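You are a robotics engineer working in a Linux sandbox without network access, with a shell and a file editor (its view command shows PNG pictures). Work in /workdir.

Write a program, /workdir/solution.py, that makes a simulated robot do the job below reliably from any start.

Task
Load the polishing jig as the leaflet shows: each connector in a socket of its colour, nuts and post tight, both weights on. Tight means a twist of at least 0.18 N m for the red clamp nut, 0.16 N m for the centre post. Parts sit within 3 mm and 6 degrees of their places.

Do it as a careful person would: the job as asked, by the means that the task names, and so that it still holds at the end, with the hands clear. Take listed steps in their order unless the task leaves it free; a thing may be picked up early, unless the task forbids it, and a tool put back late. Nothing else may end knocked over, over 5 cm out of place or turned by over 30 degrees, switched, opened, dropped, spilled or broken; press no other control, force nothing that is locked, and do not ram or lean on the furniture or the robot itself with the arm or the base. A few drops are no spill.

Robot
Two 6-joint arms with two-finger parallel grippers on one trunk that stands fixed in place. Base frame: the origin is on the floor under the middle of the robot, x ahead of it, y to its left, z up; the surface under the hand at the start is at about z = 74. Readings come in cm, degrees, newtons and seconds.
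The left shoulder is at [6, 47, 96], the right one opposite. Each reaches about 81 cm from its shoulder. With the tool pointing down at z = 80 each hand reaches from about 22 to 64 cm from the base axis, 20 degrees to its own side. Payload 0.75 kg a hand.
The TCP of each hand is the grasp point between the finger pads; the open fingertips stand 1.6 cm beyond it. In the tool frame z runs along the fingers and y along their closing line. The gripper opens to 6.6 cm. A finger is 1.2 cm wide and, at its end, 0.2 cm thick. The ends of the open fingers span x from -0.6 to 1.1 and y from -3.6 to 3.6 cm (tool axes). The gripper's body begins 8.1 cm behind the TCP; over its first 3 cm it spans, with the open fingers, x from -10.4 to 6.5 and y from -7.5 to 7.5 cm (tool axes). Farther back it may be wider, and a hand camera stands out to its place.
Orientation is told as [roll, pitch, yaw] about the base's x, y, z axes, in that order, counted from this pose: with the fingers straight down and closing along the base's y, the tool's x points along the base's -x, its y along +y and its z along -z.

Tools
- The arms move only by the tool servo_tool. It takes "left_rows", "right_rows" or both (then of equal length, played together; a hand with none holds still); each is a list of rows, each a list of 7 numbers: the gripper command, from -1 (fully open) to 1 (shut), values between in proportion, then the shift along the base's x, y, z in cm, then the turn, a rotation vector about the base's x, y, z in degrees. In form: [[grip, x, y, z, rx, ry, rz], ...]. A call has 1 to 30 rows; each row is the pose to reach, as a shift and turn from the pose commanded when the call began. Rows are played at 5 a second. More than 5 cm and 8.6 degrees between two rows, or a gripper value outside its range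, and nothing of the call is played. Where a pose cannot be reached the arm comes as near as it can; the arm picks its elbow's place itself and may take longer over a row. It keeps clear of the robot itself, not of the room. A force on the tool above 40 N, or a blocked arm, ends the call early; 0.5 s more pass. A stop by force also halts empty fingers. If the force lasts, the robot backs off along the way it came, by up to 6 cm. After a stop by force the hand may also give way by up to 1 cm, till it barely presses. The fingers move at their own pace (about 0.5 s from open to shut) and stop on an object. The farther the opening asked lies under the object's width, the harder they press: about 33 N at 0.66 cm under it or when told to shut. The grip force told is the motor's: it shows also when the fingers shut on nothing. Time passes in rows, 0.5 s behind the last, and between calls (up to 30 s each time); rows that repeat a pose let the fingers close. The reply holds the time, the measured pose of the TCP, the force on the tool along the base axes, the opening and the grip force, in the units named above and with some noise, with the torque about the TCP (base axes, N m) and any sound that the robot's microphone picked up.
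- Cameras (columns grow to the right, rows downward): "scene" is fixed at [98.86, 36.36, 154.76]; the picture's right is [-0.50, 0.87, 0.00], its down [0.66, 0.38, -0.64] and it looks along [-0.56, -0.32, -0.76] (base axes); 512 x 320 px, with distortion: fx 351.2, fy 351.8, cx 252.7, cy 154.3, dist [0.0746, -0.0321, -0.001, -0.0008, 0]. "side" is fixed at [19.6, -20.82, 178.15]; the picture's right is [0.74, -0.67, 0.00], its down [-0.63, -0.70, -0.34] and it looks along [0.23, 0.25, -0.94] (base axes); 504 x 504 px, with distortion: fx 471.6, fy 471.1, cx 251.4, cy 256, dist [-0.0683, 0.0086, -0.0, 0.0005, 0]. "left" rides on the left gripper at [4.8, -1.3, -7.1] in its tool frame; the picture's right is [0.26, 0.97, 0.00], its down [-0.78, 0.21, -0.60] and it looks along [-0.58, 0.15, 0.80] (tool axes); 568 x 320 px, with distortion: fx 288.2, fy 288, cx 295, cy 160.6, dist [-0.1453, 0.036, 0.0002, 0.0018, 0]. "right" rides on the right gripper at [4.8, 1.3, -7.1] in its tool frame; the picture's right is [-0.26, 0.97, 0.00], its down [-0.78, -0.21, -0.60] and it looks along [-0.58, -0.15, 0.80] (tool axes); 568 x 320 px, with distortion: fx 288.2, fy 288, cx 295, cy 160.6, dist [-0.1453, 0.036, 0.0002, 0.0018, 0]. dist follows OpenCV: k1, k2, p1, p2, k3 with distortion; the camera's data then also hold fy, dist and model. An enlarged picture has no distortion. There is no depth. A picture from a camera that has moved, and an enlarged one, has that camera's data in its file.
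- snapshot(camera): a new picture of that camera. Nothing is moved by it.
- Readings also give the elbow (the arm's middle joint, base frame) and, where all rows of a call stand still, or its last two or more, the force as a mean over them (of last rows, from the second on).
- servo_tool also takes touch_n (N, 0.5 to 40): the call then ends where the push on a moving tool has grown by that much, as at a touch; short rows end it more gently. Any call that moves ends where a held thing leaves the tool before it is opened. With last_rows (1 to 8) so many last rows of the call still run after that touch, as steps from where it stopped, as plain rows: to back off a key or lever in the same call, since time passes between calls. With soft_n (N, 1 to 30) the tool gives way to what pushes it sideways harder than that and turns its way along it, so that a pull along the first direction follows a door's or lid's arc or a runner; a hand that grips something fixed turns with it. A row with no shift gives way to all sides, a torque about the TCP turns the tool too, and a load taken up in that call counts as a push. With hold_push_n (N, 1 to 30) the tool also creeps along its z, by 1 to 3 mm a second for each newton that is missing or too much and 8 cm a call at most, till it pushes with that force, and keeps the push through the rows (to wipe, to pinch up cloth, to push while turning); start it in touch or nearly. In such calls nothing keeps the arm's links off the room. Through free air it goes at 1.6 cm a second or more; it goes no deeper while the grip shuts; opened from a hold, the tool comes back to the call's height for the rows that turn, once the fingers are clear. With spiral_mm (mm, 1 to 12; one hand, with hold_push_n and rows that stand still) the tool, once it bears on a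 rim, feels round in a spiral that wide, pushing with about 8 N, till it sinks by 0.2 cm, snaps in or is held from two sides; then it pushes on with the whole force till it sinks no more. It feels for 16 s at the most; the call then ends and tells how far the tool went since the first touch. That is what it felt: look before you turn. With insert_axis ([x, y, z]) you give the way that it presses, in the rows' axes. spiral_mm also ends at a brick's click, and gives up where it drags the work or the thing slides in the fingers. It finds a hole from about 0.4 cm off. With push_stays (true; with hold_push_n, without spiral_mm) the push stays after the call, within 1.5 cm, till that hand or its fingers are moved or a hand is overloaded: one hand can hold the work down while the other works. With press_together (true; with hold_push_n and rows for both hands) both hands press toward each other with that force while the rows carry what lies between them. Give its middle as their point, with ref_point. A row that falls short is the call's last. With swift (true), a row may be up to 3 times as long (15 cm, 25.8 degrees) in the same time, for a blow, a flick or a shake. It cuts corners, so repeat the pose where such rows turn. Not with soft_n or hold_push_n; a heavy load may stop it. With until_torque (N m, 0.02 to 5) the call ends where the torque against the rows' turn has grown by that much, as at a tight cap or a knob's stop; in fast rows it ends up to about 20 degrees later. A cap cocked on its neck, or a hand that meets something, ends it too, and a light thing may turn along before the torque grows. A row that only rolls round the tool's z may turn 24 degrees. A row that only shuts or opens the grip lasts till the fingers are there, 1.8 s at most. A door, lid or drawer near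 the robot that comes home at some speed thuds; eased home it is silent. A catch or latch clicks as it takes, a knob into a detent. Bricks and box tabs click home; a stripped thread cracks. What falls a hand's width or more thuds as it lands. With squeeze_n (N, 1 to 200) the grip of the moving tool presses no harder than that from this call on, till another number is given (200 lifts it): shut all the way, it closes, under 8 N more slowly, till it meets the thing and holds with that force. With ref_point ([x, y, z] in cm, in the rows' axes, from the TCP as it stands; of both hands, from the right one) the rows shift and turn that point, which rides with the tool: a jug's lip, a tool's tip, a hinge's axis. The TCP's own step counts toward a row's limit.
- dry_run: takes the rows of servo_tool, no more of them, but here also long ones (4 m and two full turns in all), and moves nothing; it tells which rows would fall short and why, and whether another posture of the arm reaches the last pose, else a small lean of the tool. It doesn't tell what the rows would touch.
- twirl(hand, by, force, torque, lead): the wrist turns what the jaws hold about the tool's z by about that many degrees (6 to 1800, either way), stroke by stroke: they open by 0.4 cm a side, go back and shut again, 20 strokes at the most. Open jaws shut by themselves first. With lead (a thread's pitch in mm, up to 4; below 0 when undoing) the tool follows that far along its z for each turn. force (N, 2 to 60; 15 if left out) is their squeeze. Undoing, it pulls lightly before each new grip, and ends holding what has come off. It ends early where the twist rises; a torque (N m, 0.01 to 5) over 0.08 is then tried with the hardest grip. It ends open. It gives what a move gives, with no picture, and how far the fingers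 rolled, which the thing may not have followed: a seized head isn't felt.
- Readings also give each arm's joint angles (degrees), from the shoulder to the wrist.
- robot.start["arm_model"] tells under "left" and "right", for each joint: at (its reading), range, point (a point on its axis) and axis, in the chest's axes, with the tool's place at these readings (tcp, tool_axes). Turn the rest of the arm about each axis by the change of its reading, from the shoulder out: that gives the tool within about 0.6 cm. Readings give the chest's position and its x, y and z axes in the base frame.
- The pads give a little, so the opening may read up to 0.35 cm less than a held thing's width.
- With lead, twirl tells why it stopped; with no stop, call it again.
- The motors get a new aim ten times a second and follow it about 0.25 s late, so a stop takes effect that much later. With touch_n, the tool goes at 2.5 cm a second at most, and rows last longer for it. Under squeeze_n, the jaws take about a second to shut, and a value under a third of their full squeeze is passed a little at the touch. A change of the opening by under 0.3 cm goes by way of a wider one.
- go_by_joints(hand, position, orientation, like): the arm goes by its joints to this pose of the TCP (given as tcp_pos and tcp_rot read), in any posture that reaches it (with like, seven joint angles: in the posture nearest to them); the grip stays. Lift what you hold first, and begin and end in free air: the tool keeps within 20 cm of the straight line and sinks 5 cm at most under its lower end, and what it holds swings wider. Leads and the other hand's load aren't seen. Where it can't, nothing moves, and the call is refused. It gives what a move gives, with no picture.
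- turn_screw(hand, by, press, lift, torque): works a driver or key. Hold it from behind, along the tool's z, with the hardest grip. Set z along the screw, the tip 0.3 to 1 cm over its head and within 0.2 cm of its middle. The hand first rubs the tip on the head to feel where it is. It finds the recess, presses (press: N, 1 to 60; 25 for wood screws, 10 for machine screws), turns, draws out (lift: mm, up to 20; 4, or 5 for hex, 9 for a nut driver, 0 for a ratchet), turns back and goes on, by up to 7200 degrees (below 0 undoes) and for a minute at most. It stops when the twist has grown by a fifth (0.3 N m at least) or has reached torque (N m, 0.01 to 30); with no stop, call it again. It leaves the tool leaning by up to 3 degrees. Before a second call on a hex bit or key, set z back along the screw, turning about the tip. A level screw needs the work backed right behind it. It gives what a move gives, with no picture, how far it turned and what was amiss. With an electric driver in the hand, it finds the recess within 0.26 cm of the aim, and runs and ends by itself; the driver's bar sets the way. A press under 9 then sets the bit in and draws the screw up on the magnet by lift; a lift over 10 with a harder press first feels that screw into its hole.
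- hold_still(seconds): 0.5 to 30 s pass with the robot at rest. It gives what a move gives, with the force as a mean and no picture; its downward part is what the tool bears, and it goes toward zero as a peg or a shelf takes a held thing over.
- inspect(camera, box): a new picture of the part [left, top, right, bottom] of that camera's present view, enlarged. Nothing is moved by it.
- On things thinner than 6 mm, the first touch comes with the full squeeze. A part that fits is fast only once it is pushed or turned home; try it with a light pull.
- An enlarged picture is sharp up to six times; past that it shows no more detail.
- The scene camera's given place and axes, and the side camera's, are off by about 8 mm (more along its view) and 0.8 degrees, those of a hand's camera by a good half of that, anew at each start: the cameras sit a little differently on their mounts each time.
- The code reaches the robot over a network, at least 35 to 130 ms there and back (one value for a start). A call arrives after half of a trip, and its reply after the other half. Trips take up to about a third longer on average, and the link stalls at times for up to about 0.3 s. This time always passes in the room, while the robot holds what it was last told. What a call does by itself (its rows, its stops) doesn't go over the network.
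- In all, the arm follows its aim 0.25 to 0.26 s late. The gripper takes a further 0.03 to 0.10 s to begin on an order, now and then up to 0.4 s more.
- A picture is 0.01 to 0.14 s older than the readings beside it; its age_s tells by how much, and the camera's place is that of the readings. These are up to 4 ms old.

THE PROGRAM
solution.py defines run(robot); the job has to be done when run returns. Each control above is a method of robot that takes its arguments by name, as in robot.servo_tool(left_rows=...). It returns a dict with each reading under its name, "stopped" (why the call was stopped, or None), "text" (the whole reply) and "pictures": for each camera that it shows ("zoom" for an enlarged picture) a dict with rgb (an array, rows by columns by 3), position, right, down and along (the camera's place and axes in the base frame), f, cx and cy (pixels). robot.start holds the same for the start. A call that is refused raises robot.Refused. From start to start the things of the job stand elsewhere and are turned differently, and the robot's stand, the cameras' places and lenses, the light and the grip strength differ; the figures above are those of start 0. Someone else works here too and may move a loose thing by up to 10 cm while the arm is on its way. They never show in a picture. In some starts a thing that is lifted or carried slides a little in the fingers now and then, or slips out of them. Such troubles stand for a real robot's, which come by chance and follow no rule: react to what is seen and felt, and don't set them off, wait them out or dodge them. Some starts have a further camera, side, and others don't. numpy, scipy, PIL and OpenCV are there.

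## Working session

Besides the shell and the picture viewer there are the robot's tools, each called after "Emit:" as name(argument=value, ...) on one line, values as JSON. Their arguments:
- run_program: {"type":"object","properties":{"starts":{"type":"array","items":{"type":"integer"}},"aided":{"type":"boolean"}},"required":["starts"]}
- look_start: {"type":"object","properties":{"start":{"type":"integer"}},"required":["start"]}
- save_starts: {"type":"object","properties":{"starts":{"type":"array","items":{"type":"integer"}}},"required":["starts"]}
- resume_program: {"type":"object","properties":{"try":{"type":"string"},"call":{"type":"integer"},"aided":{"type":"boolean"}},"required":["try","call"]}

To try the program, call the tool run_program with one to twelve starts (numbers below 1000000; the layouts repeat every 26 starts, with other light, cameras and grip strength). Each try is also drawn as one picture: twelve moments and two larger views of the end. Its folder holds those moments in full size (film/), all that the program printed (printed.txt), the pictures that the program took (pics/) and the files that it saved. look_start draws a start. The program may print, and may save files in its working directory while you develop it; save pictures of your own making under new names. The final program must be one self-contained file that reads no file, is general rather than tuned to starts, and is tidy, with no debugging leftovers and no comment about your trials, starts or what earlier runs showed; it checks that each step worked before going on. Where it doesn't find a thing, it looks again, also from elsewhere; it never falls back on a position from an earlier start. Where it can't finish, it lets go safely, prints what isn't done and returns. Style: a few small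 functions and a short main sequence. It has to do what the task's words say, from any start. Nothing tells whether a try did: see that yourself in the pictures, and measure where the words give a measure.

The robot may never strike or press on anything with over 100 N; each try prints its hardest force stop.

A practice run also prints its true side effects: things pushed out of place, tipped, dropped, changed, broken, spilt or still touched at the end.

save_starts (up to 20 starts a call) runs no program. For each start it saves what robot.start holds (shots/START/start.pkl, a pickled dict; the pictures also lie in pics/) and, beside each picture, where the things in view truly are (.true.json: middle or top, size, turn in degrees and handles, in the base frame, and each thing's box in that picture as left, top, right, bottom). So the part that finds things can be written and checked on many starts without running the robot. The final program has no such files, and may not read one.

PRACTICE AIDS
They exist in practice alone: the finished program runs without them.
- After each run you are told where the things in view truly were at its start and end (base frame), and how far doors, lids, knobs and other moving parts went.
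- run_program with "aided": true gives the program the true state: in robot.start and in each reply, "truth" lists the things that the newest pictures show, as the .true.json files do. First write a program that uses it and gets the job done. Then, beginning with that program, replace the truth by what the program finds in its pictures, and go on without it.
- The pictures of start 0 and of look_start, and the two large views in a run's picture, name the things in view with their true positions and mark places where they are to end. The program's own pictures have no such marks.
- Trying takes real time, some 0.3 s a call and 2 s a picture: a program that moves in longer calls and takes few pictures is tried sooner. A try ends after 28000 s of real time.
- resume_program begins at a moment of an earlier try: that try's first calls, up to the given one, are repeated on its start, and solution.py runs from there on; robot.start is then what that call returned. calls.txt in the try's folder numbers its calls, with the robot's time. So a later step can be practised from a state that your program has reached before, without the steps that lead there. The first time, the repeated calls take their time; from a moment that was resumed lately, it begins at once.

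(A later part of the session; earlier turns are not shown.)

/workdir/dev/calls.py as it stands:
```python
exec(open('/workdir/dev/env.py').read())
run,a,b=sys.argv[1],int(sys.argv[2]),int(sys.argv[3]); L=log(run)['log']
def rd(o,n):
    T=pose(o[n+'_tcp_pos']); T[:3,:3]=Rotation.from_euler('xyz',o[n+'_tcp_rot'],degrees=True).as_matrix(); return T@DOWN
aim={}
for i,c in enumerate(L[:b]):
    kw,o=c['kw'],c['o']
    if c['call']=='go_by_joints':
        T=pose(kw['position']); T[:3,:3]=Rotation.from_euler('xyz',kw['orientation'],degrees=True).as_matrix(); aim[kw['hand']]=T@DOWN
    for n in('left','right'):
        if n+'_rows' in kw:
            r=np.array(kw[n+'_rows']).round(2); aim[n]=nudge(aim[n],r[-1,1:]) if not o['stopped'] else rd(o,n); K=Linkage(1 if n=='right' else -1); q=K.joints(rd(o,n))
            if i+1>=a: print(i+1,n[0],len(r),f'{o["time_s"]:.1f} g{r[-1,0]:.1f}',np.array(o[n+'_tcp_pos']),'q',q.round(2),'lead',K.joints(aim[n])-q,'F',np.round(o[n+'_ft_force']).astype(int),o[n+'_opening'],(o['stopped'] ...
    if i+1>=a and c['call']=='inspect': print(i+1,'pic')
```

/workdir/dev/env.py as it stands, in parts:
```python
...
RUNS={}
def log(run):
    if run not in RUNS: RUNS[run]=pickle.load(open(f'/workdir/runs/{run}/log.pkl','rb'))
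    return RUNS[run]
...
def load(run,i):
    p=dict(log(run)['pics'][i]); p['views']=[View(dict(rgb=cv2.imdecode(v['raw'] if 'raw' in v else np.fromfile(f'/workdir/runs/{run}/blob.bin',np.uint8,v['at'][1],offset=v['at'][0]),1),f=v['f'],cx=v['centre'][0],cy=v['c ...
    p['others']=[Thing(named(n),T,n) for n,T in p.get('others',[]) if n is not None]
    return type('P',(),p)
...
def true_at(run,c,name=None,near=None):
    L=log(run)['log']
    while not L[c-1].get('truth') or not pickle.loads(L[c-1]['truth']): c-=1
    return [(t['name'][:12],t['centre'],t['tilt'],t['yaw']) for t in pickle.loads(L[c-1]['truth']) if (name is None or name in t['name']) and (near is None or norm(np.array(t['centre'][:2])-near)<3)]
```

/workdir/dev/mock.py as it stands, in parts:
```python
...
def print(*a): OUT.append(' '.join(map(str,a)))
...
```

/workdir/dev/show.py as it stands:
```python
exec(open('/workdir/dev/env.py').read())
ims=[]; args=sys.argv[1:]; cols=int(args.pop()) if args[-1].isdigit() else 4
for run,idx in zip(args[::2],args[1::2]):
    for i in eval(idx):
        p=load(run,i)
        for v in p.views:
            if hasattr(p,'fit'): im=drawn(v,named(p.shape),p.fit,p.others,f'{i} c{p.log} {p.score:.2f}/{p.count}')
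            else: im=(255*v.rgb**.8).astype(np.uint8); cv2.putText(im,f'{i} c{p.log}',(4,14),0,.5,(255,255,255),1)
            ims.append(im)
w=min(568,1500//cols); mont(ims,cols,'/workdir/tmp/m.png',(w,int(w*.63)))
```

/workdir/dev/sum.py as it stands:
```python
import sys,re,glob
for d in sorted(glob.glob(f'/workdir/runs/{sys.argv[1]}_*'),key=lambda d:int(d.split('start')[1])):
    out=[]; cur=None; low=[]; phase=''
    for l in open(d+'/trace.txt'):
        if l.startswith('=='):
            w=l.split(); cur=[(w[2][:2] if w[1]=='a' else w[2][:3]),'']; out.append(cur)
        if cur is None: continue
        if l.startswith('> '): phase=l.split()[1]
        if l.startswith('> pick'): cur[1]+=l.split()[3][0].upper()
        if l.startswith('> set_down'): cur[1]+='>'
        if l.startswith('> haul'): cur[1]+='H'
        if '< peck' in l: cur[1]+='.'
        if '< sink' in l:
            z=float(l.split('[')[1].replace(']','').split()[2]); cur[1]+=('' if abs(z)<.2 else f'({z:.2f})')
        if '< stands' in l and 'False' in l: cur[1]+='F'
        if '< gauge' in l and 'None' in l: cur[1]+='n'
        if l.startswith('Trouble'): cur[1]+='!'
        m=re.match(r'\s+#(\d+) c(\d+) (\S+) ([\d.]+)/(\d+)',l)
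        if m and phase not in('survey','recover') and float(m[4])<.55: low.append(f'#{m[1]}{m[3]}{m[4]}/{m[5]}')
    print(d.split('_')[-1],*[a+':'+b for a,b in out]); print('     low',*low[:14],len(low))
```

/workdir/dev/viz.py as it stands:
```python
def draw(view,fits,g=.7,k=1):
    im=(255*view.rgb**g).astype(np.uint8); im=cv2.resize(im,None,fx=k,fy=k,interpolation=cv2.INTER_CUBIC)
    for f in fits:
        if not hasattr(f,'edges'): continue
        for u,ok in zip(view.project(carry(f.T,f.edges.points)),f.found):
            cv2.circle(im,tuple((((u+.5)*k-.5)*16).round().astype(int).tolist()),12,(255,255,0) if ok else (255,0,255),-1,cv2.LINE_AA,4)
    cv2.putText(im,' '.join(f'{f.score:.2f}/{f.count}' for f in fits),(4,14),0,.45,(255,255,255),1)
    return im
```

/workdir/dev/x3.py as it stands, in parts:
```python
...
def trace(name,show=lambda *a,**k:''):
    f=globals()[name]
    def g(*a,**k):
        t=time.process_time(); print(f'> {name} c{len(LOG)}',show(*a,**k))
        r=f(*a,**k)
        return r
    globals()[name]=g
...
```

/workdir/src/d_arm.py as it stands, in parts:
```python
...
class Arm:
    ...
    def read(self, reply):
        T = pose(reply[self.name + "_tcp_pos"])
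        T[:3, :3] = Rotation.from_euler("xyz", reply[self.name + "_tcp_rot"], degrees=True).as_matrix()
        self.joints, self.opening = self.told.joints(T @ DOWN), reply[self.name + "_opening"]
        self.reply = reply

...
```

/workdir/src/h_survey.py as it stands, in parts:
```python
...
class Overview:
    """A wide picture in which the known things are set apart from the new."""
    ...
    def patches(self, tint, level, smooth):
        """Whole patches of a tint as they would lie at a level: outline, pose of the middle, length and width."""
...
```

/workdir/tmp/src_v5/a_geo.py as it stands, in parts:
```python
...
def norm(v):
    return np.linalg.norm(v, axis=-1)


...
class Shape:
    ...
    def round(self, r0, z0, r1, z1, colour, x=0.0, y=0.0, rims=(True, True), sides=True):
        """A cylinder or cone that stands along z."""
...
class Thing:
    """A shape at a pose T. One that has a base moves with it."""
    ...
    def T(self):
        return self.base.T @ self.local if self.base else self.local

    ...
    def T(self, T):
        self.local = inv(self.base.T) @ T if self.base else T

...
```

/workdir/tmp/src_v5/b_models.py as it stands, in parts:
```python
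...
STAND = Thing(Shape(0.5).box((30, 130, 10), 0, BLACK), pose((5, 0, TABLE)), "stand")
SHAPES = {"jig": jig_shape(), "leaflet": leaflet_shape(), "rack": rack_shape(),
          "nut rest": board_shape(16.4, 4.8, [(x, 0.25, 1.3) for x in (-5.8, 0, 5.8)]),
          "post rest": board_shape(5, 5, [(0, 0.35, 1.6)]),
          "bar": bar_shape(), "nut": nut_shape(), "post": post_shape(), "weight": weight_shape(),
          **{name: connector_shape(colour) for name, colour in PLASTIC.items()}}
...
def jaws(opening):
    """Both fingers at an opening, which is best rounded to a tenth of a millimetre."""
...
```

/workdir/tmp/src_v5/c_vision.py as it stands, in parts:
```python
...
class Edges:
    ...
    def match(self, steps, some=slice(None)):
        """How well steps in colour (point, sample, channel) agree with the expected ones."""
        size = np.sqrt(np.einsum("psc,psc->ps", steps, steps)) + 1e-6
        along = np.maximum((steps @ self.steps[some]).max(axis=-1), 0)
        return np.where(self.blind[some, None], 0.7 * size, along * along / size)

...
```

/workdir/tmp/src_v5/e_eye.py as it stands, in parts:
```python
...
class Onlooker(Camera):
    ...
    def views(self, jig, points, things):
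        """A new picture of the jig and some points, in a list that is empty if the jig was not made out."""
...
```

View /workdir/tmp/m.png

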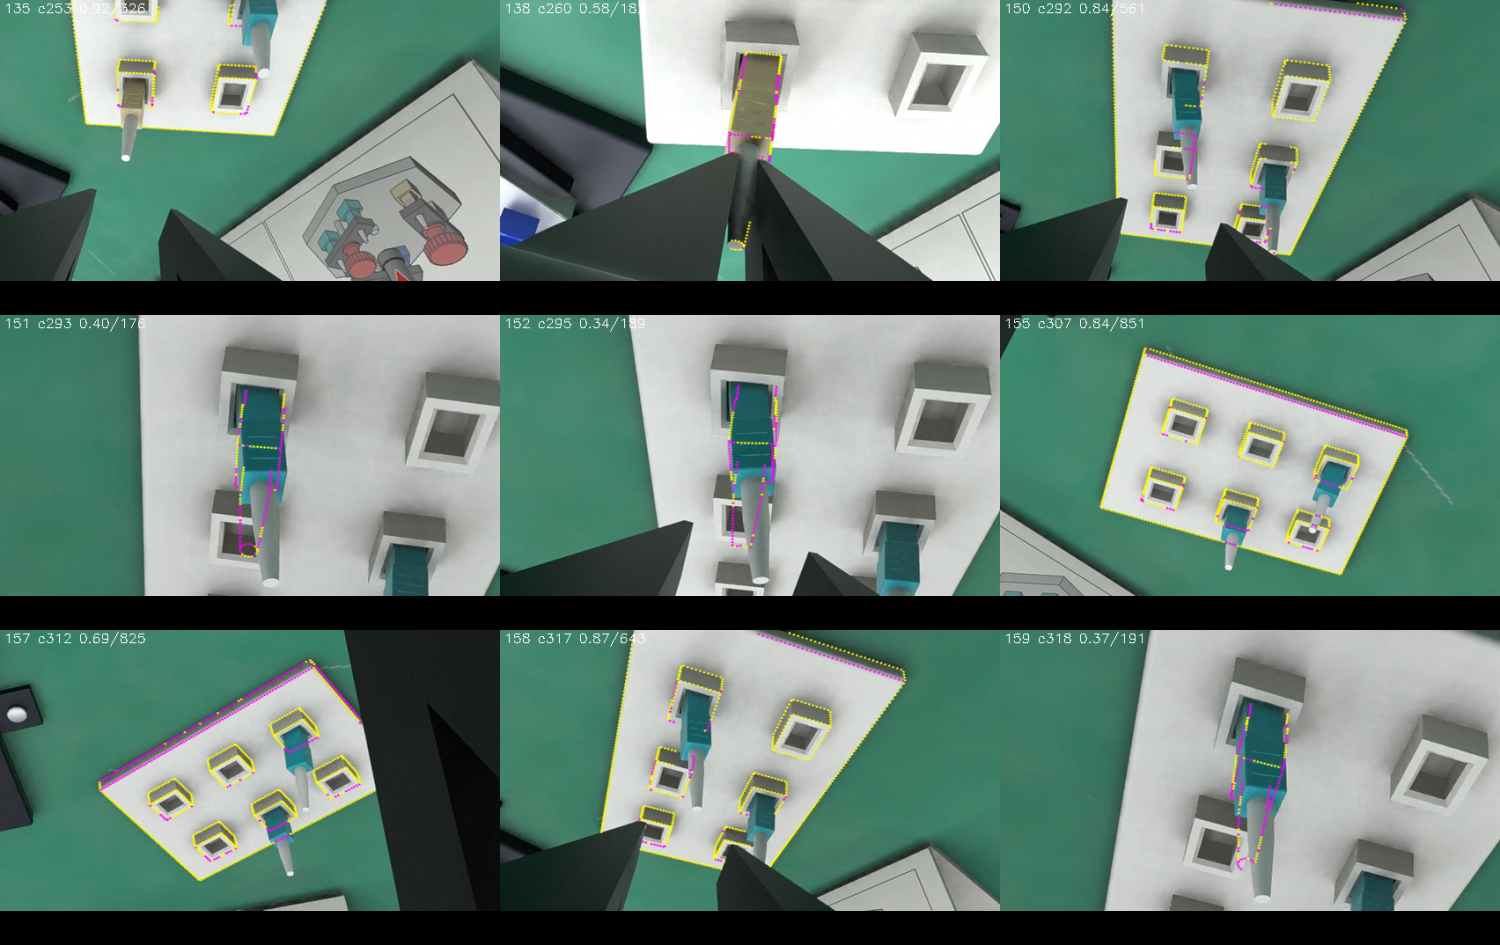

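```bash
cd /workdir; python3 dev/calls.py 030_start20 256 260 | cut -c1-250; python3 - <<'E'
exec(open('/workdir/dev/env.py').read())
for d in sorted(glob.glob('/workdir/runs/0[23][890]_*')):
    run=d.split('/')[-1]
    if run.startswith('020'): continue
    L=log(run)['log']; seq=[]
    for i,c in enumerate(L):
        if c.get('truth'):
            for t in pickle.loads(c['truth']) or []:
                if 'rack' in t['name']:
                    k=(tuple(t['centre']),t['tilt'],t['yaw'])
                    if not seq or norm(np.array(k[0])-seq[-1][1][0])>.15 or abs(k[1]-seq[-1][1][1])>1 or abs(k[2]-seq[-1][1][2])>1.5: seq.append((i+1,k))
    print(run,seq); RUNS.clear()
E
```

```text
256 pic
257 l 6 410.1 g0.5 [58.6  18.   79.69] q [ 21.36  51.52  63.52  29.68  52.53 -64.43] lead [ 0.2  -0.29 -0.85 -0.05 -0.1   0.21] F [-4  3  2] 1.86 
258 l 2 411.3 g1.0 [58.6  17.96 79.66] q [ 21.45  51.64  63.27  29.39  52.69 -64.11] lead [ 0.12 -0.41 -0.61  0.24 -0.25 -0.1 ] F [-9  3  1] 0.34 
259 l 7 413.3 g1.0 [58.57 17.94 82.45] q [ 21.45  48.93  62.86  28.43  55.38 -62.15] lead [ 0.13 -3.1  -0.91 -0.11  0.57  0.1 ] F [ 2 -1 -4] 0.38 
260 pic
028_start0 [(18, ((46.1, 27.7, 74.7), 0, -92.0)), (273, ((46.3, 27.6, 74.7), 0, -91.0)), (455, ((46.5, 27.7, 74.7), 0, -91.0))]
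028_start1 [(18, ((47.3, 26.6, 74.7), 0, -90.0)), (191, ((47.5, 26.6, 74.7), 0, -89.0)), (310, ((47.8, 26.4, 74.7), 0, -90.0))]
028_start11 [(18, ((49.0, 13.2, 74.7), 0, -104.0)), (338, ((49.2, 13.1, 74.7), 0, -106.0))]
028_start14 [(18, ((44.7, 24.3, 74.7), 0, -96.0)), (227, ((44.9, 24.2, 74.7), 0, -95.0))]
028_start17 [(18, ((54.1, 19.7, 74.7), 0, -96.0)), (254, ((54.2, 19.5, 74.7), 0, -95.0)), (405, ((54.3, 19.3, 74.7), 0, -95.0))]
028_start2 [(18, ((45.3, 31.2, 74.7), 0, -127.0)), (173, ((45.5, 31.0, 74.7), 0, -125.0)), (281, ((45.8, 31.1, 74.7), 0, -127.0))]
028_start23 [(18, ((52.5, 23.8, 74.7), 0, -93.0)), (319, ((52.6, 23.6, 74.7), 0, -92.0))]
028_start25 [(10, ((40.5, 21.6, 74.7), 0, -89.0)), (225, ((40.7, 21.5, 74.7), 0, -89.0)), (369, ((40.9, 21.4, 74.7), 0, -89.0))]
028_start3 [(5, ((43.7, 20.4, 74.7), 0, -77.0)), (144, ((43.9, 20.2, 74.7), 0, -76.0)), (184, ((44.0, 20.0, 74.7), 0, -76.0)), (297, ((44.2, 19.9, 74.7), 0, -76.0)), (338, ((44.5, 19.8, 74.7), 0, -76.0))]
028_start5 [(18, ((50.8, 28.6, 74.7), 0, -84.0)), (169, ((51.0, 28.5, 74.7), 0, -84.0))]
028_start7 [(18, ((47.8, 25.3, 74.7), 0, -70.0)), (195, ((47.9, 25.1, 74.7), 0, -70.0)), (323, ((48.4, 25.1, 74.7), 0, -71.0))]
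028_start9 [(9, ((40.3, 15.3, 74.7), 0, -114.0)), (213, ((40.4, 15.5, 74.7), 0, -114.0)), (312, ((40.6, 15.4, 74.7), 0, -115.0))]
029_start10 [(18, ((45.0, 27.6, 74.7), 0, -113.0)), (433, ((44.7, 27.7, 74.7), 0, -111.0))]
029_start12 [(5, ((49.2, 25.1, 74.7), 0, -75.0)), (198, ((49.4, 25.0, 74.7), 0, -74.0))]
029_start13 [(18, ((55.9, 19.5, 74.7), 0, -78.0)), (443, ((56.1, 19.4, 74.7), 0, -79.0))]
029_start15 [(18, ((53.9, 18.8, 74.7), 0, -122.0))]
029_start16 [(9, ((49.5, 12.1, 74.7), 0, -90.0)), (460, ((49.7, 12.0, 74.7), 0, -90.0))]
029_start4 [(18, ((51.0, 12.9, 74.7), 0, -103.0))]
029_start6 [(18, ((58.5, 17.3, 74.7), 0, -117.0)), (420, ((58.7, 17.1, 74.7), 0, -118.0))]
029_start8 [(18, ((58.0, 25.2, 74.7), 0, -91.0))]
030_start15 [(18, ((53.9, 18.8, 74.7), 0, -122.0)), (429, ((54.1, 18.8, 74.7), 0, -122.0))]
030_start18 [(5, ((51.6, 15.2, 74.7), 0, -101.0))]
030_start19 [(5, ((44.3, 24.7, 74.7), 0, -84.0)), (143, ((44.1, 24.9, 74.7), 0, -85.0)), (308, ((43.9, 24.8, 74.7), 0, -85.0)), (357, ((43.7, 24.8, 74.7), 0, -85.0))]
030_start20 [(18, ((58.3, 22.0, 74.7), 0, -62.0)), (189, ((58.4, 21.8, 74.7), 0, -61.0)), (260, ((58.7, 21.4, 76.4), 13, -65.0)), (292, ((58.6, 21.2, 74.7), 0, -66.0))]
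030_start21 [(11, ((38.0, 7.9, 74.7), 0, -81.0)), (339, ((38.0, 8.1, 74.7), 0, -81.0))]
030_start22 [(18, ((51.4, 17.0, 74.7), 0, -82.0)), (348, ((51.2, 17.1, 74.7), 0, -83.0)), (434, ((51.4, 16.9, 74.7), 0, -84.0))]
030_start24 [(5, ((54.9, 23.2, 74.7), 0, -116.0)), (591, ((55.1, 23.1, 74.7), 0, -116.0))]
030_start29 [(5, ((43.7, 20.4, 74.7), 0, -77.0)), (149, ((43.9, 20.3, 74.7), 0, -77.0))]
030_start33 [(18, ((47.8, 25.3, 74.7), 0, -70.0)), (193, ((47.9, 25.1, 74.7), 0, -70.0)), (342, ((47.5, 25.4, 74.7), 0, -77.0))]
030_start37 [(18, ((49.0, 13.2, 74.7), 0, -104.0)), (312, ((49.2, 13.2, 74.7), 0, -103.0))]
030_start43 [(19, ((54.1, 19.7, 74.7), 0, -96.0)), (437, ((54.3, 19.5, 74.7), 0, -94.0))]
030_start49 [(19, ((52.5, 23.8, 74.7), 0, -93.0))]
```

```bash
cd /workdir; grep -n "overview\|weight\|THINGS\|^> survey\|Trouble" runs/030_start18/trace.txt | cut -c1-200 | head -90
```

```text
1:  #0 overview left [ 24.96  20.   105.93]
3:  #2 overview left [ 24.95  20.   105.93]
10:  #9 overview right [ 25.02 -20.03 105.89]
12:  #11 overview right [ 25.02 -20.03 105.89]
20:> survey c42 ['leaflet']
21:  #19 overview left [ 25.01  20.   105.97]
24:> survey c47 ['rack']
25:  #22 overview left [ 25.03  20.04 105.96]
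27:> survey c52 ['nut rest', 'post rest', 'weight', 'nut', 'bar', 'post', 'blue', 'beige', 'teal']
28:  #24 overview left [ 24.99  19.98 105.95]
30:    #26 c58 weight* 0.83/208 [-0.    0.38  0.29 -0.52 -0.4   0.14]
33:  #29 overview left [ 39.98  10.14 105.99]
36:  #32 overview left [ 29.99  44.86 106.03]
61:  #57 overview left [ 44.94  25.08 105.99]
62:  #58 overview left [ 25.04  55.08 106.  ]
63:  #59 overview left [ 39.94  29.98 105.93]
64:  #60 overview left [ 25.05   5.08 106.02]
65:  #61 overview right [ 25.02 -20.11 105.88]
74:  #70 overview right [ 40.02 -10.06 105.85]
75:  #71 overview right [ 30.08 -45.   106.1 ]
76:  #72 overview right [ 44.97 -25.09 105.91]
77:  #73 overview right [ 25.04 -54.97 106.03]
78:  #74 overview right [ 39.93 -30.08 105.87]
79:  #75 overview right [ 25.    -5.05 105.91]
80:  #76 overview scene 
81:  #77 overview scene 
82:  #78 overview scene 
83:  #79 overview scene 
84:  #80 overview scene 
85:  #81 overview scene 
86:  #82 overview left [ 24.99  19.99 105.96]
87:  #83 overview left [ 40.02  10.06 105.9 ]
88:  #84 overview left [ 30.1   45.08 106.06]
89:  #85 overview left [ 45.    25.08 106.  ]
90:  #86 overview left [ 24.99  54.99 106.  ]
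91:  #87 overview left [ 39.96  30.1  106.  ]
92:  #88 overview left [ 25.07   5.05 106.  ]
93:  #89 overview right [ 24.9  -20.01 105.86]
94:  #90 overview right [ 39.99 -10.11 105.88]
95:  #91 overview right [ 30.05 -45.02 106.06]
96:  #92 overview right [ 44.87 -25.01 105.91]
97:  #93 overview right [ 25.07 -54.96 106.12]
98:  #94 overview right [ 39.94 -30.08 105.87]
99:  #95 overview right [ 25.04  -5.03 105.95]
100:  #96 overview scene 
101:  #97 overview scene 
102:  #98 overview scene 
103:  #99 overview scene 
104:  #100 overview scene 
105:  #101 overview scene 
106:  #102 overview left [ 24.92  20.05 105.95]
107:  #103 overview left [ 40.04  10.07 105.99]
108:  #104 overview left [ 29.95  44.97 105.97]
109:  #105 overview left [ 44.96  25.01 106.01]
110:  #106 overview left [ 25.11  54.95 106.05]
111:  #107 overview left [ 40.    30.1  105.96]
112:  #108 overview left [ 25.01   5.05 106.  ]
113:  #109 overview right [ 25.   -19.99 105.87]
114:  #110 overview right [ 40.03 -10.09 105.87]
115:  #111 overview right [ 30.   -45.02 106.07]
116:  #112 overview right [ 44.99 -25.06 105.96]
117:  #113 overview right [ 25.11 -54.98 106.1 ]
118:  #114 overview right [ 39.93 -30.03 105.84]
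119:  #115 overview right [ 24.8   -4.98 105.93]
120:  #116 overview scene 
121:  #117 overview scene 
122:  #118 overview scene 
123:  #119 overview scene 
124:  #120 overview scene 
125:  #121 overview scene 
139:THINGS stand[5.0, 0.0, 74.0]/0 jig[50.7, -3.4, 76.2]/0 leaflet[69.8, -4.3, 73.5]/0 rack[51.3, 14.8, 74.1]/0 blue[52.6, 10.9, 74.7]/0 beige[48.6, 11.7, 74.7]/0 teal[53.3, 14.5, 74.7]/0 blue[49.3, 1
441:Trouble with a beige connector: it would not go on.
446:> survey c718 []
447:> survey c718 []
448:> survey c718 ['weight', 'beige']
449:  #345 overview left [ 25.03  19.99 106.01]
451:  #347 overview left [ 40.01   9.99 105.9 ]
453:  #349 overview left [ 29.99  45.01 105.98]
455:  #351 overview left [ 45.01  25.05 105.93]
456:  #352 overview left [ 25.07  54.96 106.03]
458:  #354 overview left [ 39.95  30.07 105.98]
459:  #355 overview left [ 25.04   5.01 105.95]
461:  #357 overview right [ 24.92 -20.09 105.85]
463:  #359 overview right [ 40.04 -10.05 105.9 ]
464:  #360 overview right [ 30.11 -44.98 106.14]
466:  #362 overview right [ 44.92 -25.04 105.92]
467:  #363 overview right [ 25.01 -55.   106.08]
469:  #365 overview right [ 39.9  -30.06 105.92]
470:  #366 overview right [ 24.9   -5.01 105.93]
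480:  #376 overview scene 
```

```bash
cd /workdir; python3 - <<'E'
exec(open('/workdir/dev/env.py').read())
for c in (60,100,150,300,1000,2000,2500): print(c,true_at('030_start18',c,'weight'))
E
cat dev/hook.py
```

```text
60 [('ring weight', [73.3, -35.0, 74.7], 0, 159.0), ('ring weight', [57.4, -35.8, 74.7], 0, 27.0)]
100 [('ring weight', [73.3, -35.0, 74.7], 0, 159.0), ('ring weight', [57.4, -35.8, 74.7], 0, 27.0)]
150 [('ring weight', [73.3, -35.0, 74.7], 0, 159.0), ('ring weight', [57.4, -35.8, 74.7], 0, 27.0)]
300 [('ring weight', [73.3, -35.0, 74.7], 0, 159.0), ('ring weight', [57.4, -35.8, 74.7], 0, 27.0)]
1000 [('ring weight', [73.3, -35.0, 74.7], 0, 159.0), ('ring weight', [57.4, -35.8, 74.7], 0, 27.0)]
2000 [('ring weight', [51.0, -2.9, 84.7], 0, -145.0), ('ring weight', [57.4, -35.8, 74.7], 0, 27.0)]
2500 [('ring weight', [51.0, -2.9, 84.7], 0, -145.0), ('ring weight', [57.4, -35.8, 74.7], 0, 27.0)]

import pickle,time,os
np.set_printoptions(precision=2, suppress=True, linewidth=200)
LOG=[];PICS=[]
_print=print; _TR=open('trace.txt','w',buffering=1)
def print(*a):
    _print(*a,file=_TR)
    if str(a[0]).startswith(('Trouble','Stopped','The jig','cpu')): _print(f'c{len(LOG)}',*a)
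class Spy:
    def __init__(s,r): s.r=r; s.start=r.start; s.Refused=r.Refused; s.n=0
    def __getattr__(s,k):
        f=getattr(s.r,k)
        def g(**kw):
            o=f(**kw); s.n+=1
            LOG.append(dict(call=k,kw=kw,o={a:b for a,b in o.items() if a not in('pictures','truth')},truth=pickle.dumps(o.get('truth')) if k=='inspect' else None))
            return o
        return g
def dump(**kw): pickle.dump(dict(log=LOG,pics=PICS,**kw),open('log.pkl','wb'))
def drawn(view,shape,T,others,label):
    im=(255*view.rgb**.8).astype(np.uint8); e=Edges(view,shape,T,others)
    if len(e.pixels)>2:
        e.seek(2)
        for u,ok in zip(e.pixels,e.found(np.zeros(6))):
            cv2.circle(im,tuple((u*16).round().astype(int).tolist()),10,(255,255,0) if ok else (255,0,255),-1,cv2.LINE_AA,4)
    cv2.putText(im,label,(4,14),0,.5,(255,255,255),1); return im
_BLOB=open('blob.bin','wb')
def keep(v):
    b=cv2.imencode('.png',(v.rgb*255).round().astype(np.uint8))[1].tobytes(); at=_BLOB.tell(); _BLOB.write(b); _BLOB.flush()
    return dict(at=(at,len(b)),T=v.T,f=v.f,centre=v.centre)
def note(views,shape,guess,doubt,others,f):
    raw=keep
    PICS.append(dict(views=[raw(v) for v in views],guess=guess,doubt=doubt,shape=name_of(shape),others=[(name_of(t.shape),t.T) for t in others],fit=f.T,score=f.score,count=f.count,log=len(LOG)))
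    print(f'    #{len(PICS)-1} c{len(LOG)} {name_of(shape)}{"*"*len(views)} {f.score:.2f}/{f.count}',gap(f.T,guess))
_find=find; DEPTH=[0]
def find(views,shape,guess,doubt,others=(),*a,**k):
    DEPTH[0]+=1; f=_find(views,shape,guess,doubt,others,*a,**k); DEPTH[0]-=1
    if not DEPTH[0]: note(views,shape,guess,doubt,others,f)
    return f
_Fit=Fit
def Fit(views,shape,guess,doubt,others=(),*a,**k):
    f=_Fit(views,shape,guess,doubt,others,*a,**k)
    if not DEPTH[0]: note(views,shape,guess,doubt,others,f)
    return f
def snap(v,**k):
    PICS.append(dict(views=[keep(v)],log=len(LOG),**k))

def name_of(shape):
    for k,v in {**SHAPES,'stand':STAND.shape}.items():
        if v is shape: return k
    if len(shape.firsts)==4 and shape.low[2]<-20: return 'palm%d'%(1 if shape.skin[shape.skin[:,0]>6,1].mean()>0 else -1)
    return round(2*np.abs(shape.skin[np.abs(shape.skin[:,2]-TIP[2])<.02,1]).min(),2) if (np.abs(shape.skin[:,2]-TIP[2])<.02).any() else None

_ov=Overview.__init__
def _ovi(s,eye,*a):
    _ov(s,eye,*a); h=isinstance(eye,Hand); snap(s.view,shape='overview',**(dict(tool=eye.tool,opening=eye.opening,side=eye.side) if h else {})); print(f'  #{len(PICS)-1} overview',eye.name,eye.tool[:3,3] if h else '')
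Overview.__init__=_ovi
```

```bash
cd /workdir; python3 dev/show.py 030_start18 '[61,70,71,72,73,74,76,79,91]' 3
```

```text
(no output)
```

View /workdir/tmp/m.png

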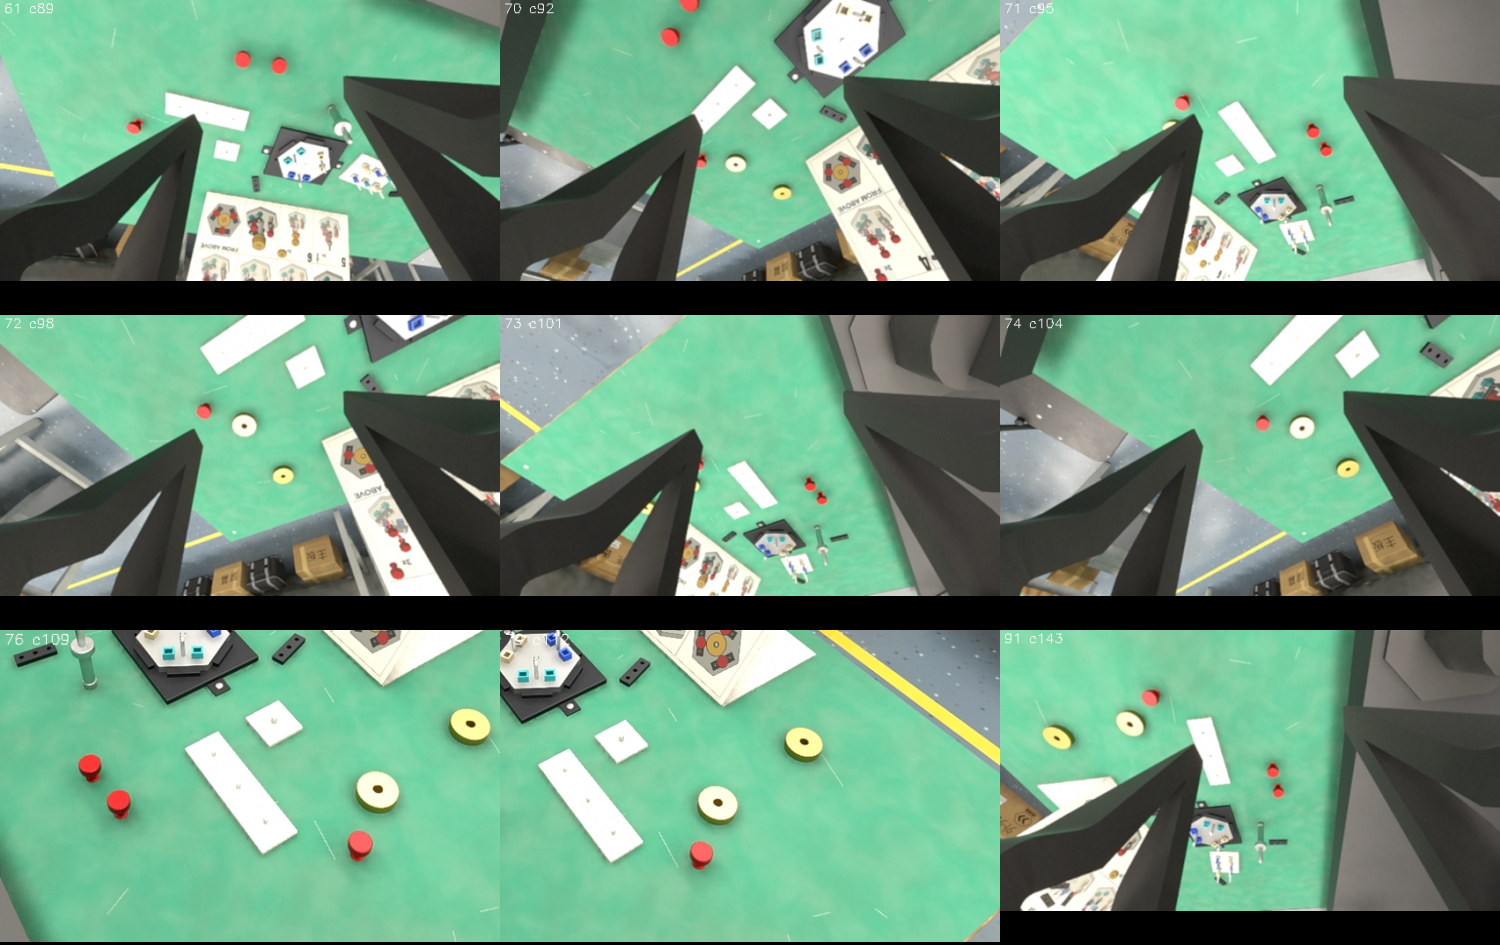

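```bash
cd /workdir; cat > tmp/wt.py <<'E'
exec(open('/workdir/dev/env.py').read())
import pickle
class Eye:
    def __init__(s,p): s.p=p
    def view(s,*a): return s.p.views[0]
    def body(s): return [Thing(jaws(round(s.p.opening,2)),s.p.tool)] if hasattr(s.p,'tool') else []
for run in sys.argv[1:]:
    st=pickle.load(open(f'/workdir/runs/{run}/state_survey.pkl','rb'))
    W=[T[:3,3] for k,T,b in st['things'] if k=='weight']
    if run=='030_start18': W.append(np.array([57.4,-35.8,74]))
    things=[STAND if k=='stand' else Thing(SHAPES[k],T,k) for k,T,b in st['things'] if k in('stand','jig','leaflet','rack','nut rest','post rest')]
    idx=[i for i,p in enumerate(log(run)['pics']) if p.get('shape')=='overview' and 42<p['log']<st['n']][:22]
    print(run,np.round(W,1).tolist())
    for i in idx:
        p=load(run,i); o=Overview(Eye(p),things); out=[]
        for tint,sm in (('gold',1),('beige',1),('white',4),('odd',1)):
            r=[f'{l:.1f}x{w:.1f}'+('' if min(norm(T[:2,3]-x[:2]) for x in W)<2 else '?') for _,T,l,w in o.patches(tint,75.2,sm) if 3.9<l<8 and 3.3<w<7]
            if r: out.append(tint+':'+','.join(r))
        if out: print('  ',i,*out)
E
OMP_NUM_THREADS=1 python3 tmp/wt.py 030_start18 030_start21 030_start24 030_start43
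```

```text
030_start18 [[72.8, -35.4, 74.0], [57.4, -35.8, 74.0]]
   19 gold:4.5x4.2 beige:4.5x4.2
   24 gold:4.7x4.1 beige:4.7x4.1
   32 odd:4.5x3.4?
   58 odd:4.0x3.9?
   70 gold:4.2x3.3 beige:4.2x3.3 white:4.7x4.6 odd:6.5x5.5,6.6x5.4
   71 odd:6.3x5.9?
   72 white:4.8x4.5 odd:6.7x5.4,6.0x5.3
   73 odd:5.9x5.8?
   74 gold:4.1x3.7 beige:4.1x3.7 white:4.8x4.6 odd:6.3x5.8,6.1x5.4
   75 gold:4.4x3.9 beige:4.4x3.9 odd:6.8x5.5,6.9x5.3,6.5x3.9?
   76 white:4.7x4.6 odd:5.9x5.2,6.4x5.3
   79 white:4.7x4.6 odd:6.1x5.1,6.6x5.4
030_start21 [[33.7, -8.5, 74.0], [63.3, -42.2, 74.0]]
   33 gold:4.5x4.4 beige:4.5x4.4 odd:6.0x3.6?,7.4x6.2
   41 gold:4.4x4.0 beige:4.4x4.0 odd:5.7x3.7?
   46 gold:4.6x4.5 beige:4.6x4.5 odd:6.3x5.5
   48 gold:4.5x4.5 beige:4.5x4.5 odd:6.0x5.5
   76 odd:7.0x5.4
   77 gold:4.8x4.4,4.8x4.5 beige:4.8x4.4,4.8x4.5 odd:6.6x5.3,6.4x5.3
   79 white:4.7x4.2 odd:6.3x5.5
   80 gold:4.6x4.3 beige:4.6x4.3 odd:5.8x3.3?,5.1x4.6?,6.6x5.6
   81 odd:5.6x3.3?,6.1x5.5
   82 gold:4.6x4.2,4.5x4.3 beige:4.6x4.2,4.5x4.3 odd:7.6x5.3,5.9x5.6
030_start24 [[66.3, -36.2, 74.0], [58.0, -35.3, 73.9]]
   37 gold:4.0x3.9 beige:4.0x3.9 odd:7.9x5.3
   58 odd:7.7x5.2?
   70 gold:4.6x4.4,4.4x4.1 beige:4.6x4.4,4.4x4.1 odd:6.3x5.1,6.1x5.2
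030_start43 [[37.9, -26.7, 74.0], [37.6, -13.8, 74.0]]
   41 gold:5.1x4.0,4.6x4.2 beige:5.1x4.0,4.6x4.2 odd:7.7x5.3
   47 gold:4.3x4.0,4.0x3.9 beige:4.3x4.0,4.0x3.9
   49 gold:4.7x4.6 beige:4.7x4.6 odd:6.5x5.3
   50 gold:4.7x4.5,4.6x4.5 beige:4.7x4.5,4.6x4.5 odd:6.0x5.8,6.4x5.3
   68 gold:4.8x4.6,4.8x4.8 beige:4.8x4.6,4.8x4.8 odd:6.5x5.4,5.9x5.4
   78 gold:4.8x4.5,4.9x4.7 beige:4.8x4.5,4.9x4.7 odd:6.7x5.3,5.7x5.4
   96 gold:4.5x4.4,4.7x4.7 beige:4.5x4.4,4.7x4.7 odd:6.6x5.3,6.1x5.5
```

```bash
cd /workdir; for d in runs/029_* runs/030_*; do python3 - $d <<'E'
import sys,re
d=sys.argv[1]; out=[]; n=0; on=False
for l in open(d+'/trace.txt'):
    if l.startswith("> survey") and 'nut rest' in l: on=True
    if l.startswith('CHECKPOINT survey'): break
    if not on: continue
    if 'overview' in l: n+=1
    m=re.match(r'\s+#(\d+) c(\d+) (.+?)\* ([\d.]+)/(\d+)',l)
    if m and m[3]!='jig': out.append((n,f'{n}:{m[3].replace(" ","_")}{m[4][1:]}'))
print(d[5:],'overviews',n,*[o for k,o in out[-7:]])
E
done
```

```text
029_start10 overviews 12 9:nut.31 9:nut.15 9:nut.24 9:nut.15 9:nut.24 9:post.77 12:weight.80
029_start12 overviews 9 3:nut.53 3:nut.12 3:nut.23 3:post.00 3:post.72 3:post.88 9:post.91
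029_start13 overviews 9 9:nut.36 9:nut.38 9:nut.19 9:nut.14 9:nut.59 9:nut.16 9:nut.20
029_start15 overviews 9 9:nut.29 9:nut.18 9:nut.16 9:nut.70 9:nut.16 9:nut.20 9:post.89
029_start16 overviews 10 7:nut.40 7:nut.21 7:nut.33 8:weight.75 8:bar.70 8:bar.51 10:post.87
029_start4 overviews 9 3:bar.99 3:bar.44 8:post.21 9:weight.68 9:post.26 9:post.33 9:post.85
029_start6 overviews 7 3:nut.15 3:nut.16 3:nut.68 3:nut.14 3:nut.32 7:bar.99 7:bar.42
029_start8 overviews 7 3:nut.68 3:nut.21 3:nut.14 7:post.66 7:post.26 7:post.19 7:post.68
030_start15 overviews 10 9:nut.19 9:nut.16 9:nut.70 9:nut.15 9:nut.19 9:post.89 10:weight.72
030_start18 overviews 60 8:nut.26 8:nut.37 8:nut.19 8:nut.10 8:nut.48 8:nut.14 8:nut.19
030_start19 overviews 11 3:nut.21 3:bar.99 3:bar.47 5:post.00 8:post.33 8:post.85 11:weight.74
030_start20 overviews 9 9:nut.32 9:nut.46 9:nut.34 9:nut.15 9:nut.36 9:nut.23 9:nut.15
030_start21 overviews 14 8:nut.11 8:nut.19 8:post.34 8:post.18 8:post.86 10:weight.68 14:weight.83
030_start22 overviews 9 3:nut.21 3:nut.20 3:nut.62 3:nut.23 3:nut.14 8:post_rest.36 9:post_rest.64
030_start24 overviews 9 7:nut.10 7:nut.14 7:nut.18 7:nut.11 7:nut.27 9:weight.74 9:weight.76
030_start29 overviews 14 3:post.00 4:bar.97 4:bar.51 8:post.10 10:post.86 11:weight.75 14:weight.82
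030_start33 overviews 9 8:nut.35 8:nut.16 8:nut.17 8:nut.28 8:nut.12 8:post.27 9:post.90
030_start37 overviews 31 3:nut.22 3:nut.71 3:nut.21 3:nut.21 7:post_rest.72 10:weight.83 31:weight.75
030_start43 overviews 12 12:nut.78 12:nut.29 12:nut.17 12:nut.21 12:nut.34 12:nut.21 12:nut.15
030_start49 overviews 7 3:nut.24 3:nut.16 3:nut.16 3:nut.69 3:nut.13 3:nut.18 7:post.75
```

```bash
cd /workdir; python3 dev/sum.py 030 | cut -c1-420
```

```text
start15 bl:HHL>R. bl:L>R..... be:L. be:L. te:L...... te:L>R.. bar:R. bar:R. bar:RRR. nut:R. nut:R. nut:L>R. cen:R!R. low:R. upp:RR.
     low 0
start18 bl:L>R........ bl:L. be:L.. be:L.................!>L. te:L. te:L.. bar:R. bar:R. bar:L. nut:R. nut:R. nut:R. cen:R. low:R. upp:!!!!!!
     low #161jig*0.53/709 #164jig*0.51/815 #486jig*0.30/904 #489jig*0.26/824 #492jig*0.18/857 #531jig*0.52/713 #542jig*0.28/701 #545jig*0.25/677 #548jig*0.24/685 #551jig*0.24/679 #554jig*0.21/677 #557jig*0.13/736 #579jig*0.54/661 #582jig*0.54/662 24
start19 bl:L.. bl:L... be:L.. be:L..(0.21) te:L..(0.37).(0.31).(0.29) te:L..... bar:L. bar:L. bar:L. nut:R. nut:R. nut:R. cen:R. low:R. upp:L.
     low #92jig*0.19/1033 #95jig*0.18/1025 #98jig*0.18/1034 #101jig*0.18/1026 #104jig*0.18/1015 #113jig*0.18/1015 #116jig*0.18/1010 #119jig*0.18/1014 #122jig*0.17/1010 #125jig*0.17/1014 #128jig*0.17/1009 #131jig*0.19/1001 #140jig*0.17/1000 #143jig*0.18/990 72
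start20 bl:L.. bl:L. be:L. be:L. te:L!L!L!L!L!L!L!
     low #151teal*0.40/176 #152teal*0.34/189 #159teal*0.37/191 #166teal*0.34/192 #173teal*0.36/192 #180teal*0.36/192 #187teal*0.34/193 #194teal*0.33/192 8
start21 bl:R.. bl:R. be:R.. be:R. te:R. te:R.. bar:L>R. bar:L. bar:L... nut:R.! nut:R.. nut:R.!!!!!
     low 0
start22 bl:L>R.. bl:L.. be:L..... be:L. te:L. te:L. bar:L>R. bar:L. bar:L. nut:R. nut:R. nut:R. cen:R. low:R. upp:R.
     low #406jig*0.00/0 1
start24 bl:L>R. bl:L... be:L................ be:L... te:L....... te:L>R.. bar:L>R. bar:L... bar:L. nut:R. nut:R. nut:R>L!L. cen:R. low:R. upp:R.
     low #420jig*0.53/700 #423jig*0.51/692 #426jig*0.51/684 #429jig*0.48/665 #432jig*0.49/674 #478nut*0.43/175 #479nut*0.41/227 #480nut*0.30/289 #510jig*0.43/486 #513jig*0.39/479 #516jig*0.40/473 #519jig*0.39/471 #522jig*0.39/470 #525jig*0.40/674 20
start29 bl:L. bl:L....... be:L.. be:L.. te:L.. te:L............. bar:L.. bar:L. bar:L. nut:L. nut:R. nut:R. cen:R. low:R. upp:R.
     low #506jig*0.00/0 #520jig*0.00/0 2
start33 bl:L.(0.92). bl:L. be:L. be:L. te:L. te:L.. bar:L. bar:L. bar:L. nut:L. nut:R. nut:R. cen:R!R. low:R. upp:R.
     low #399jig*0.00/0 #413jig*0.00/0 2
start37 bl:L>R>R... bl:L. be:L.. be:L.. te:L.. te:L>R. bar:R.. bar:L. bar:L.. nut:R. nut:R. nut:L. cen:R. low:R. upp:R.
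     low #153jig*0.38/738 #156jig*0.39/635 #159jig*0.39/676 #168jig*0.42/486 #171jig*0.36/414 #174jig*0.35/488 #177jig*0.42/418 #180jig*0.51/691 #387jig*0.49/596 #464jig*0.00/0 10
start43 bl:L>R.. bl:L........... be:L. be:L.(0.29) te:L.......... te:L>R. bar:L>R.. bar:L. bar:L. nut:R. nut:R. nut:RHL>RRR.! cen:R. low:R!R. upp:R.
     low #463nut*0.52/108 #482nut*0.49/241 #491nut**0.54/436 #571jig*0.00/0 4
start49 bl:L>R. bl:L... be:L. be:L. te:L.... te:L. bar:L. bar:L. bar:L. nut:L. nut:R. nut:RR>L!L. cen:L. low:R. upp:R.
     low #234bar**0.54/388 #267jig*0.39/722 #335nut*0.36/280 #423jig*0.00/0 #437jig*0.00/0 5
```

```bash
cd /workdir; grep -n "jig\*" runs/030_start19/trace.txt | sed -n 10,34p | cut -c1-120; python3 dev/show.py 030_start19 '[15,16,17,92,95,113]' 3
```

```text
16:    #15 c33 jig* 0.92/1096 [-0.04  0.05 -0.01  0.02  0.09  0.03]
17:    #16 c35 jig* 0.93/1092 [-0.   -0.01 -0.   -0.02 -0.03 -0.01]
18:    #17 c38 jig* 0.92/1062 [-0.03  0.03 -0.01 -0.    0.04 -0.  ]
19:    #18 c41 jig* 0.18/1036 [-3.72  2.69 -0.76  0.34  0.58  0.12]
77:    #73 c100 jig* 0.95/1038 [ 0.    0.04 -0.02  0.01  0.    0.  ]
78:    #74 c102 jig* 0.91/1020 [ 0.01 -0.01  0.01 -0.02 -0.01 -0.  ]
79:    #75 c104 jig* 0.95/1006 [-0.01  0.01  0.01 -0.02 -0.    0.  ]
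80:    #76 c107 jig* 0.97/1050 [ 0.   -0.   -0.    0.02  0.02  0.01]
81:    #77 c109 jig* 0.95/1044 [ 0.01  0.01  0.   -0.01  0.    0.02]
82:    #78 c111 jig* 0.86/1002 [ 0.03  0.06  0.01  0.   -0.04  0.06]
83:    #79 c115 jig* 0.92/1045 [ 0.   -0.01 -0.02 -0.    0.03 -0.01]
84:    #80 c117 jig* 0.92/1039 [-0.01  0.04  0.02  0.04  0.06 -0.03]
85:    #81 c119 jig* 0.93/1049 [-0.01 -0.02 -0.01 -0.02  0.01 -0.01]
86:    #82 c121 jig* 0.93/1093 [ 0.01 -0.01  0.   -0.03 -0.   -0.03]
87:    #83 c123 jig* 0.90/1047 [ 0.02  0.05 -0.03  0.   -0.03 -0.05]
88:    #84 c125 jig* 0.86/990 [ 0.01  0.08  0.08  0.1  -0.    0.09]
100:    #89 c147 jig* 0.94/764 [ 0.02 -0.02 -0.02 -0.05 -0.    0.01]
101:    #90 c149 jig* 0.97/364 [-0.01 -0.01  0.02 -0.    0.09 -0.08]
103:    #92 c151 jig* 0.19/1033 [-1.52  0.26 -0.03  0.11  0.28 -0.37]
107:    #95 c158 jig* 0.18/1025 [-1.55  0.18  0.02  0.29  0.31 -0.24]
111:    #98 c161 jig* 0.18/1034 [-1.58  0.09  0.1   0.37  0.28 -0.04]
115:    #101 c173 jig* 0.18/1026 [-1.56  0.17  0.03  0.15  0.35 -0.05]
119:    #103 c181 jig* 0.97/385 [ 0.01  0.01 -0.01  0.02 -0.02  0.05]
120:    #104 c182 jig* 0.18/1015 [-1.52  0.29 -0.06  0.2   0.36 -0.11]
134:    #110 c196 jig* 0.94/713 [ 0.   -0.01 -0.02 -0.01 -0.09  0.02]
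```

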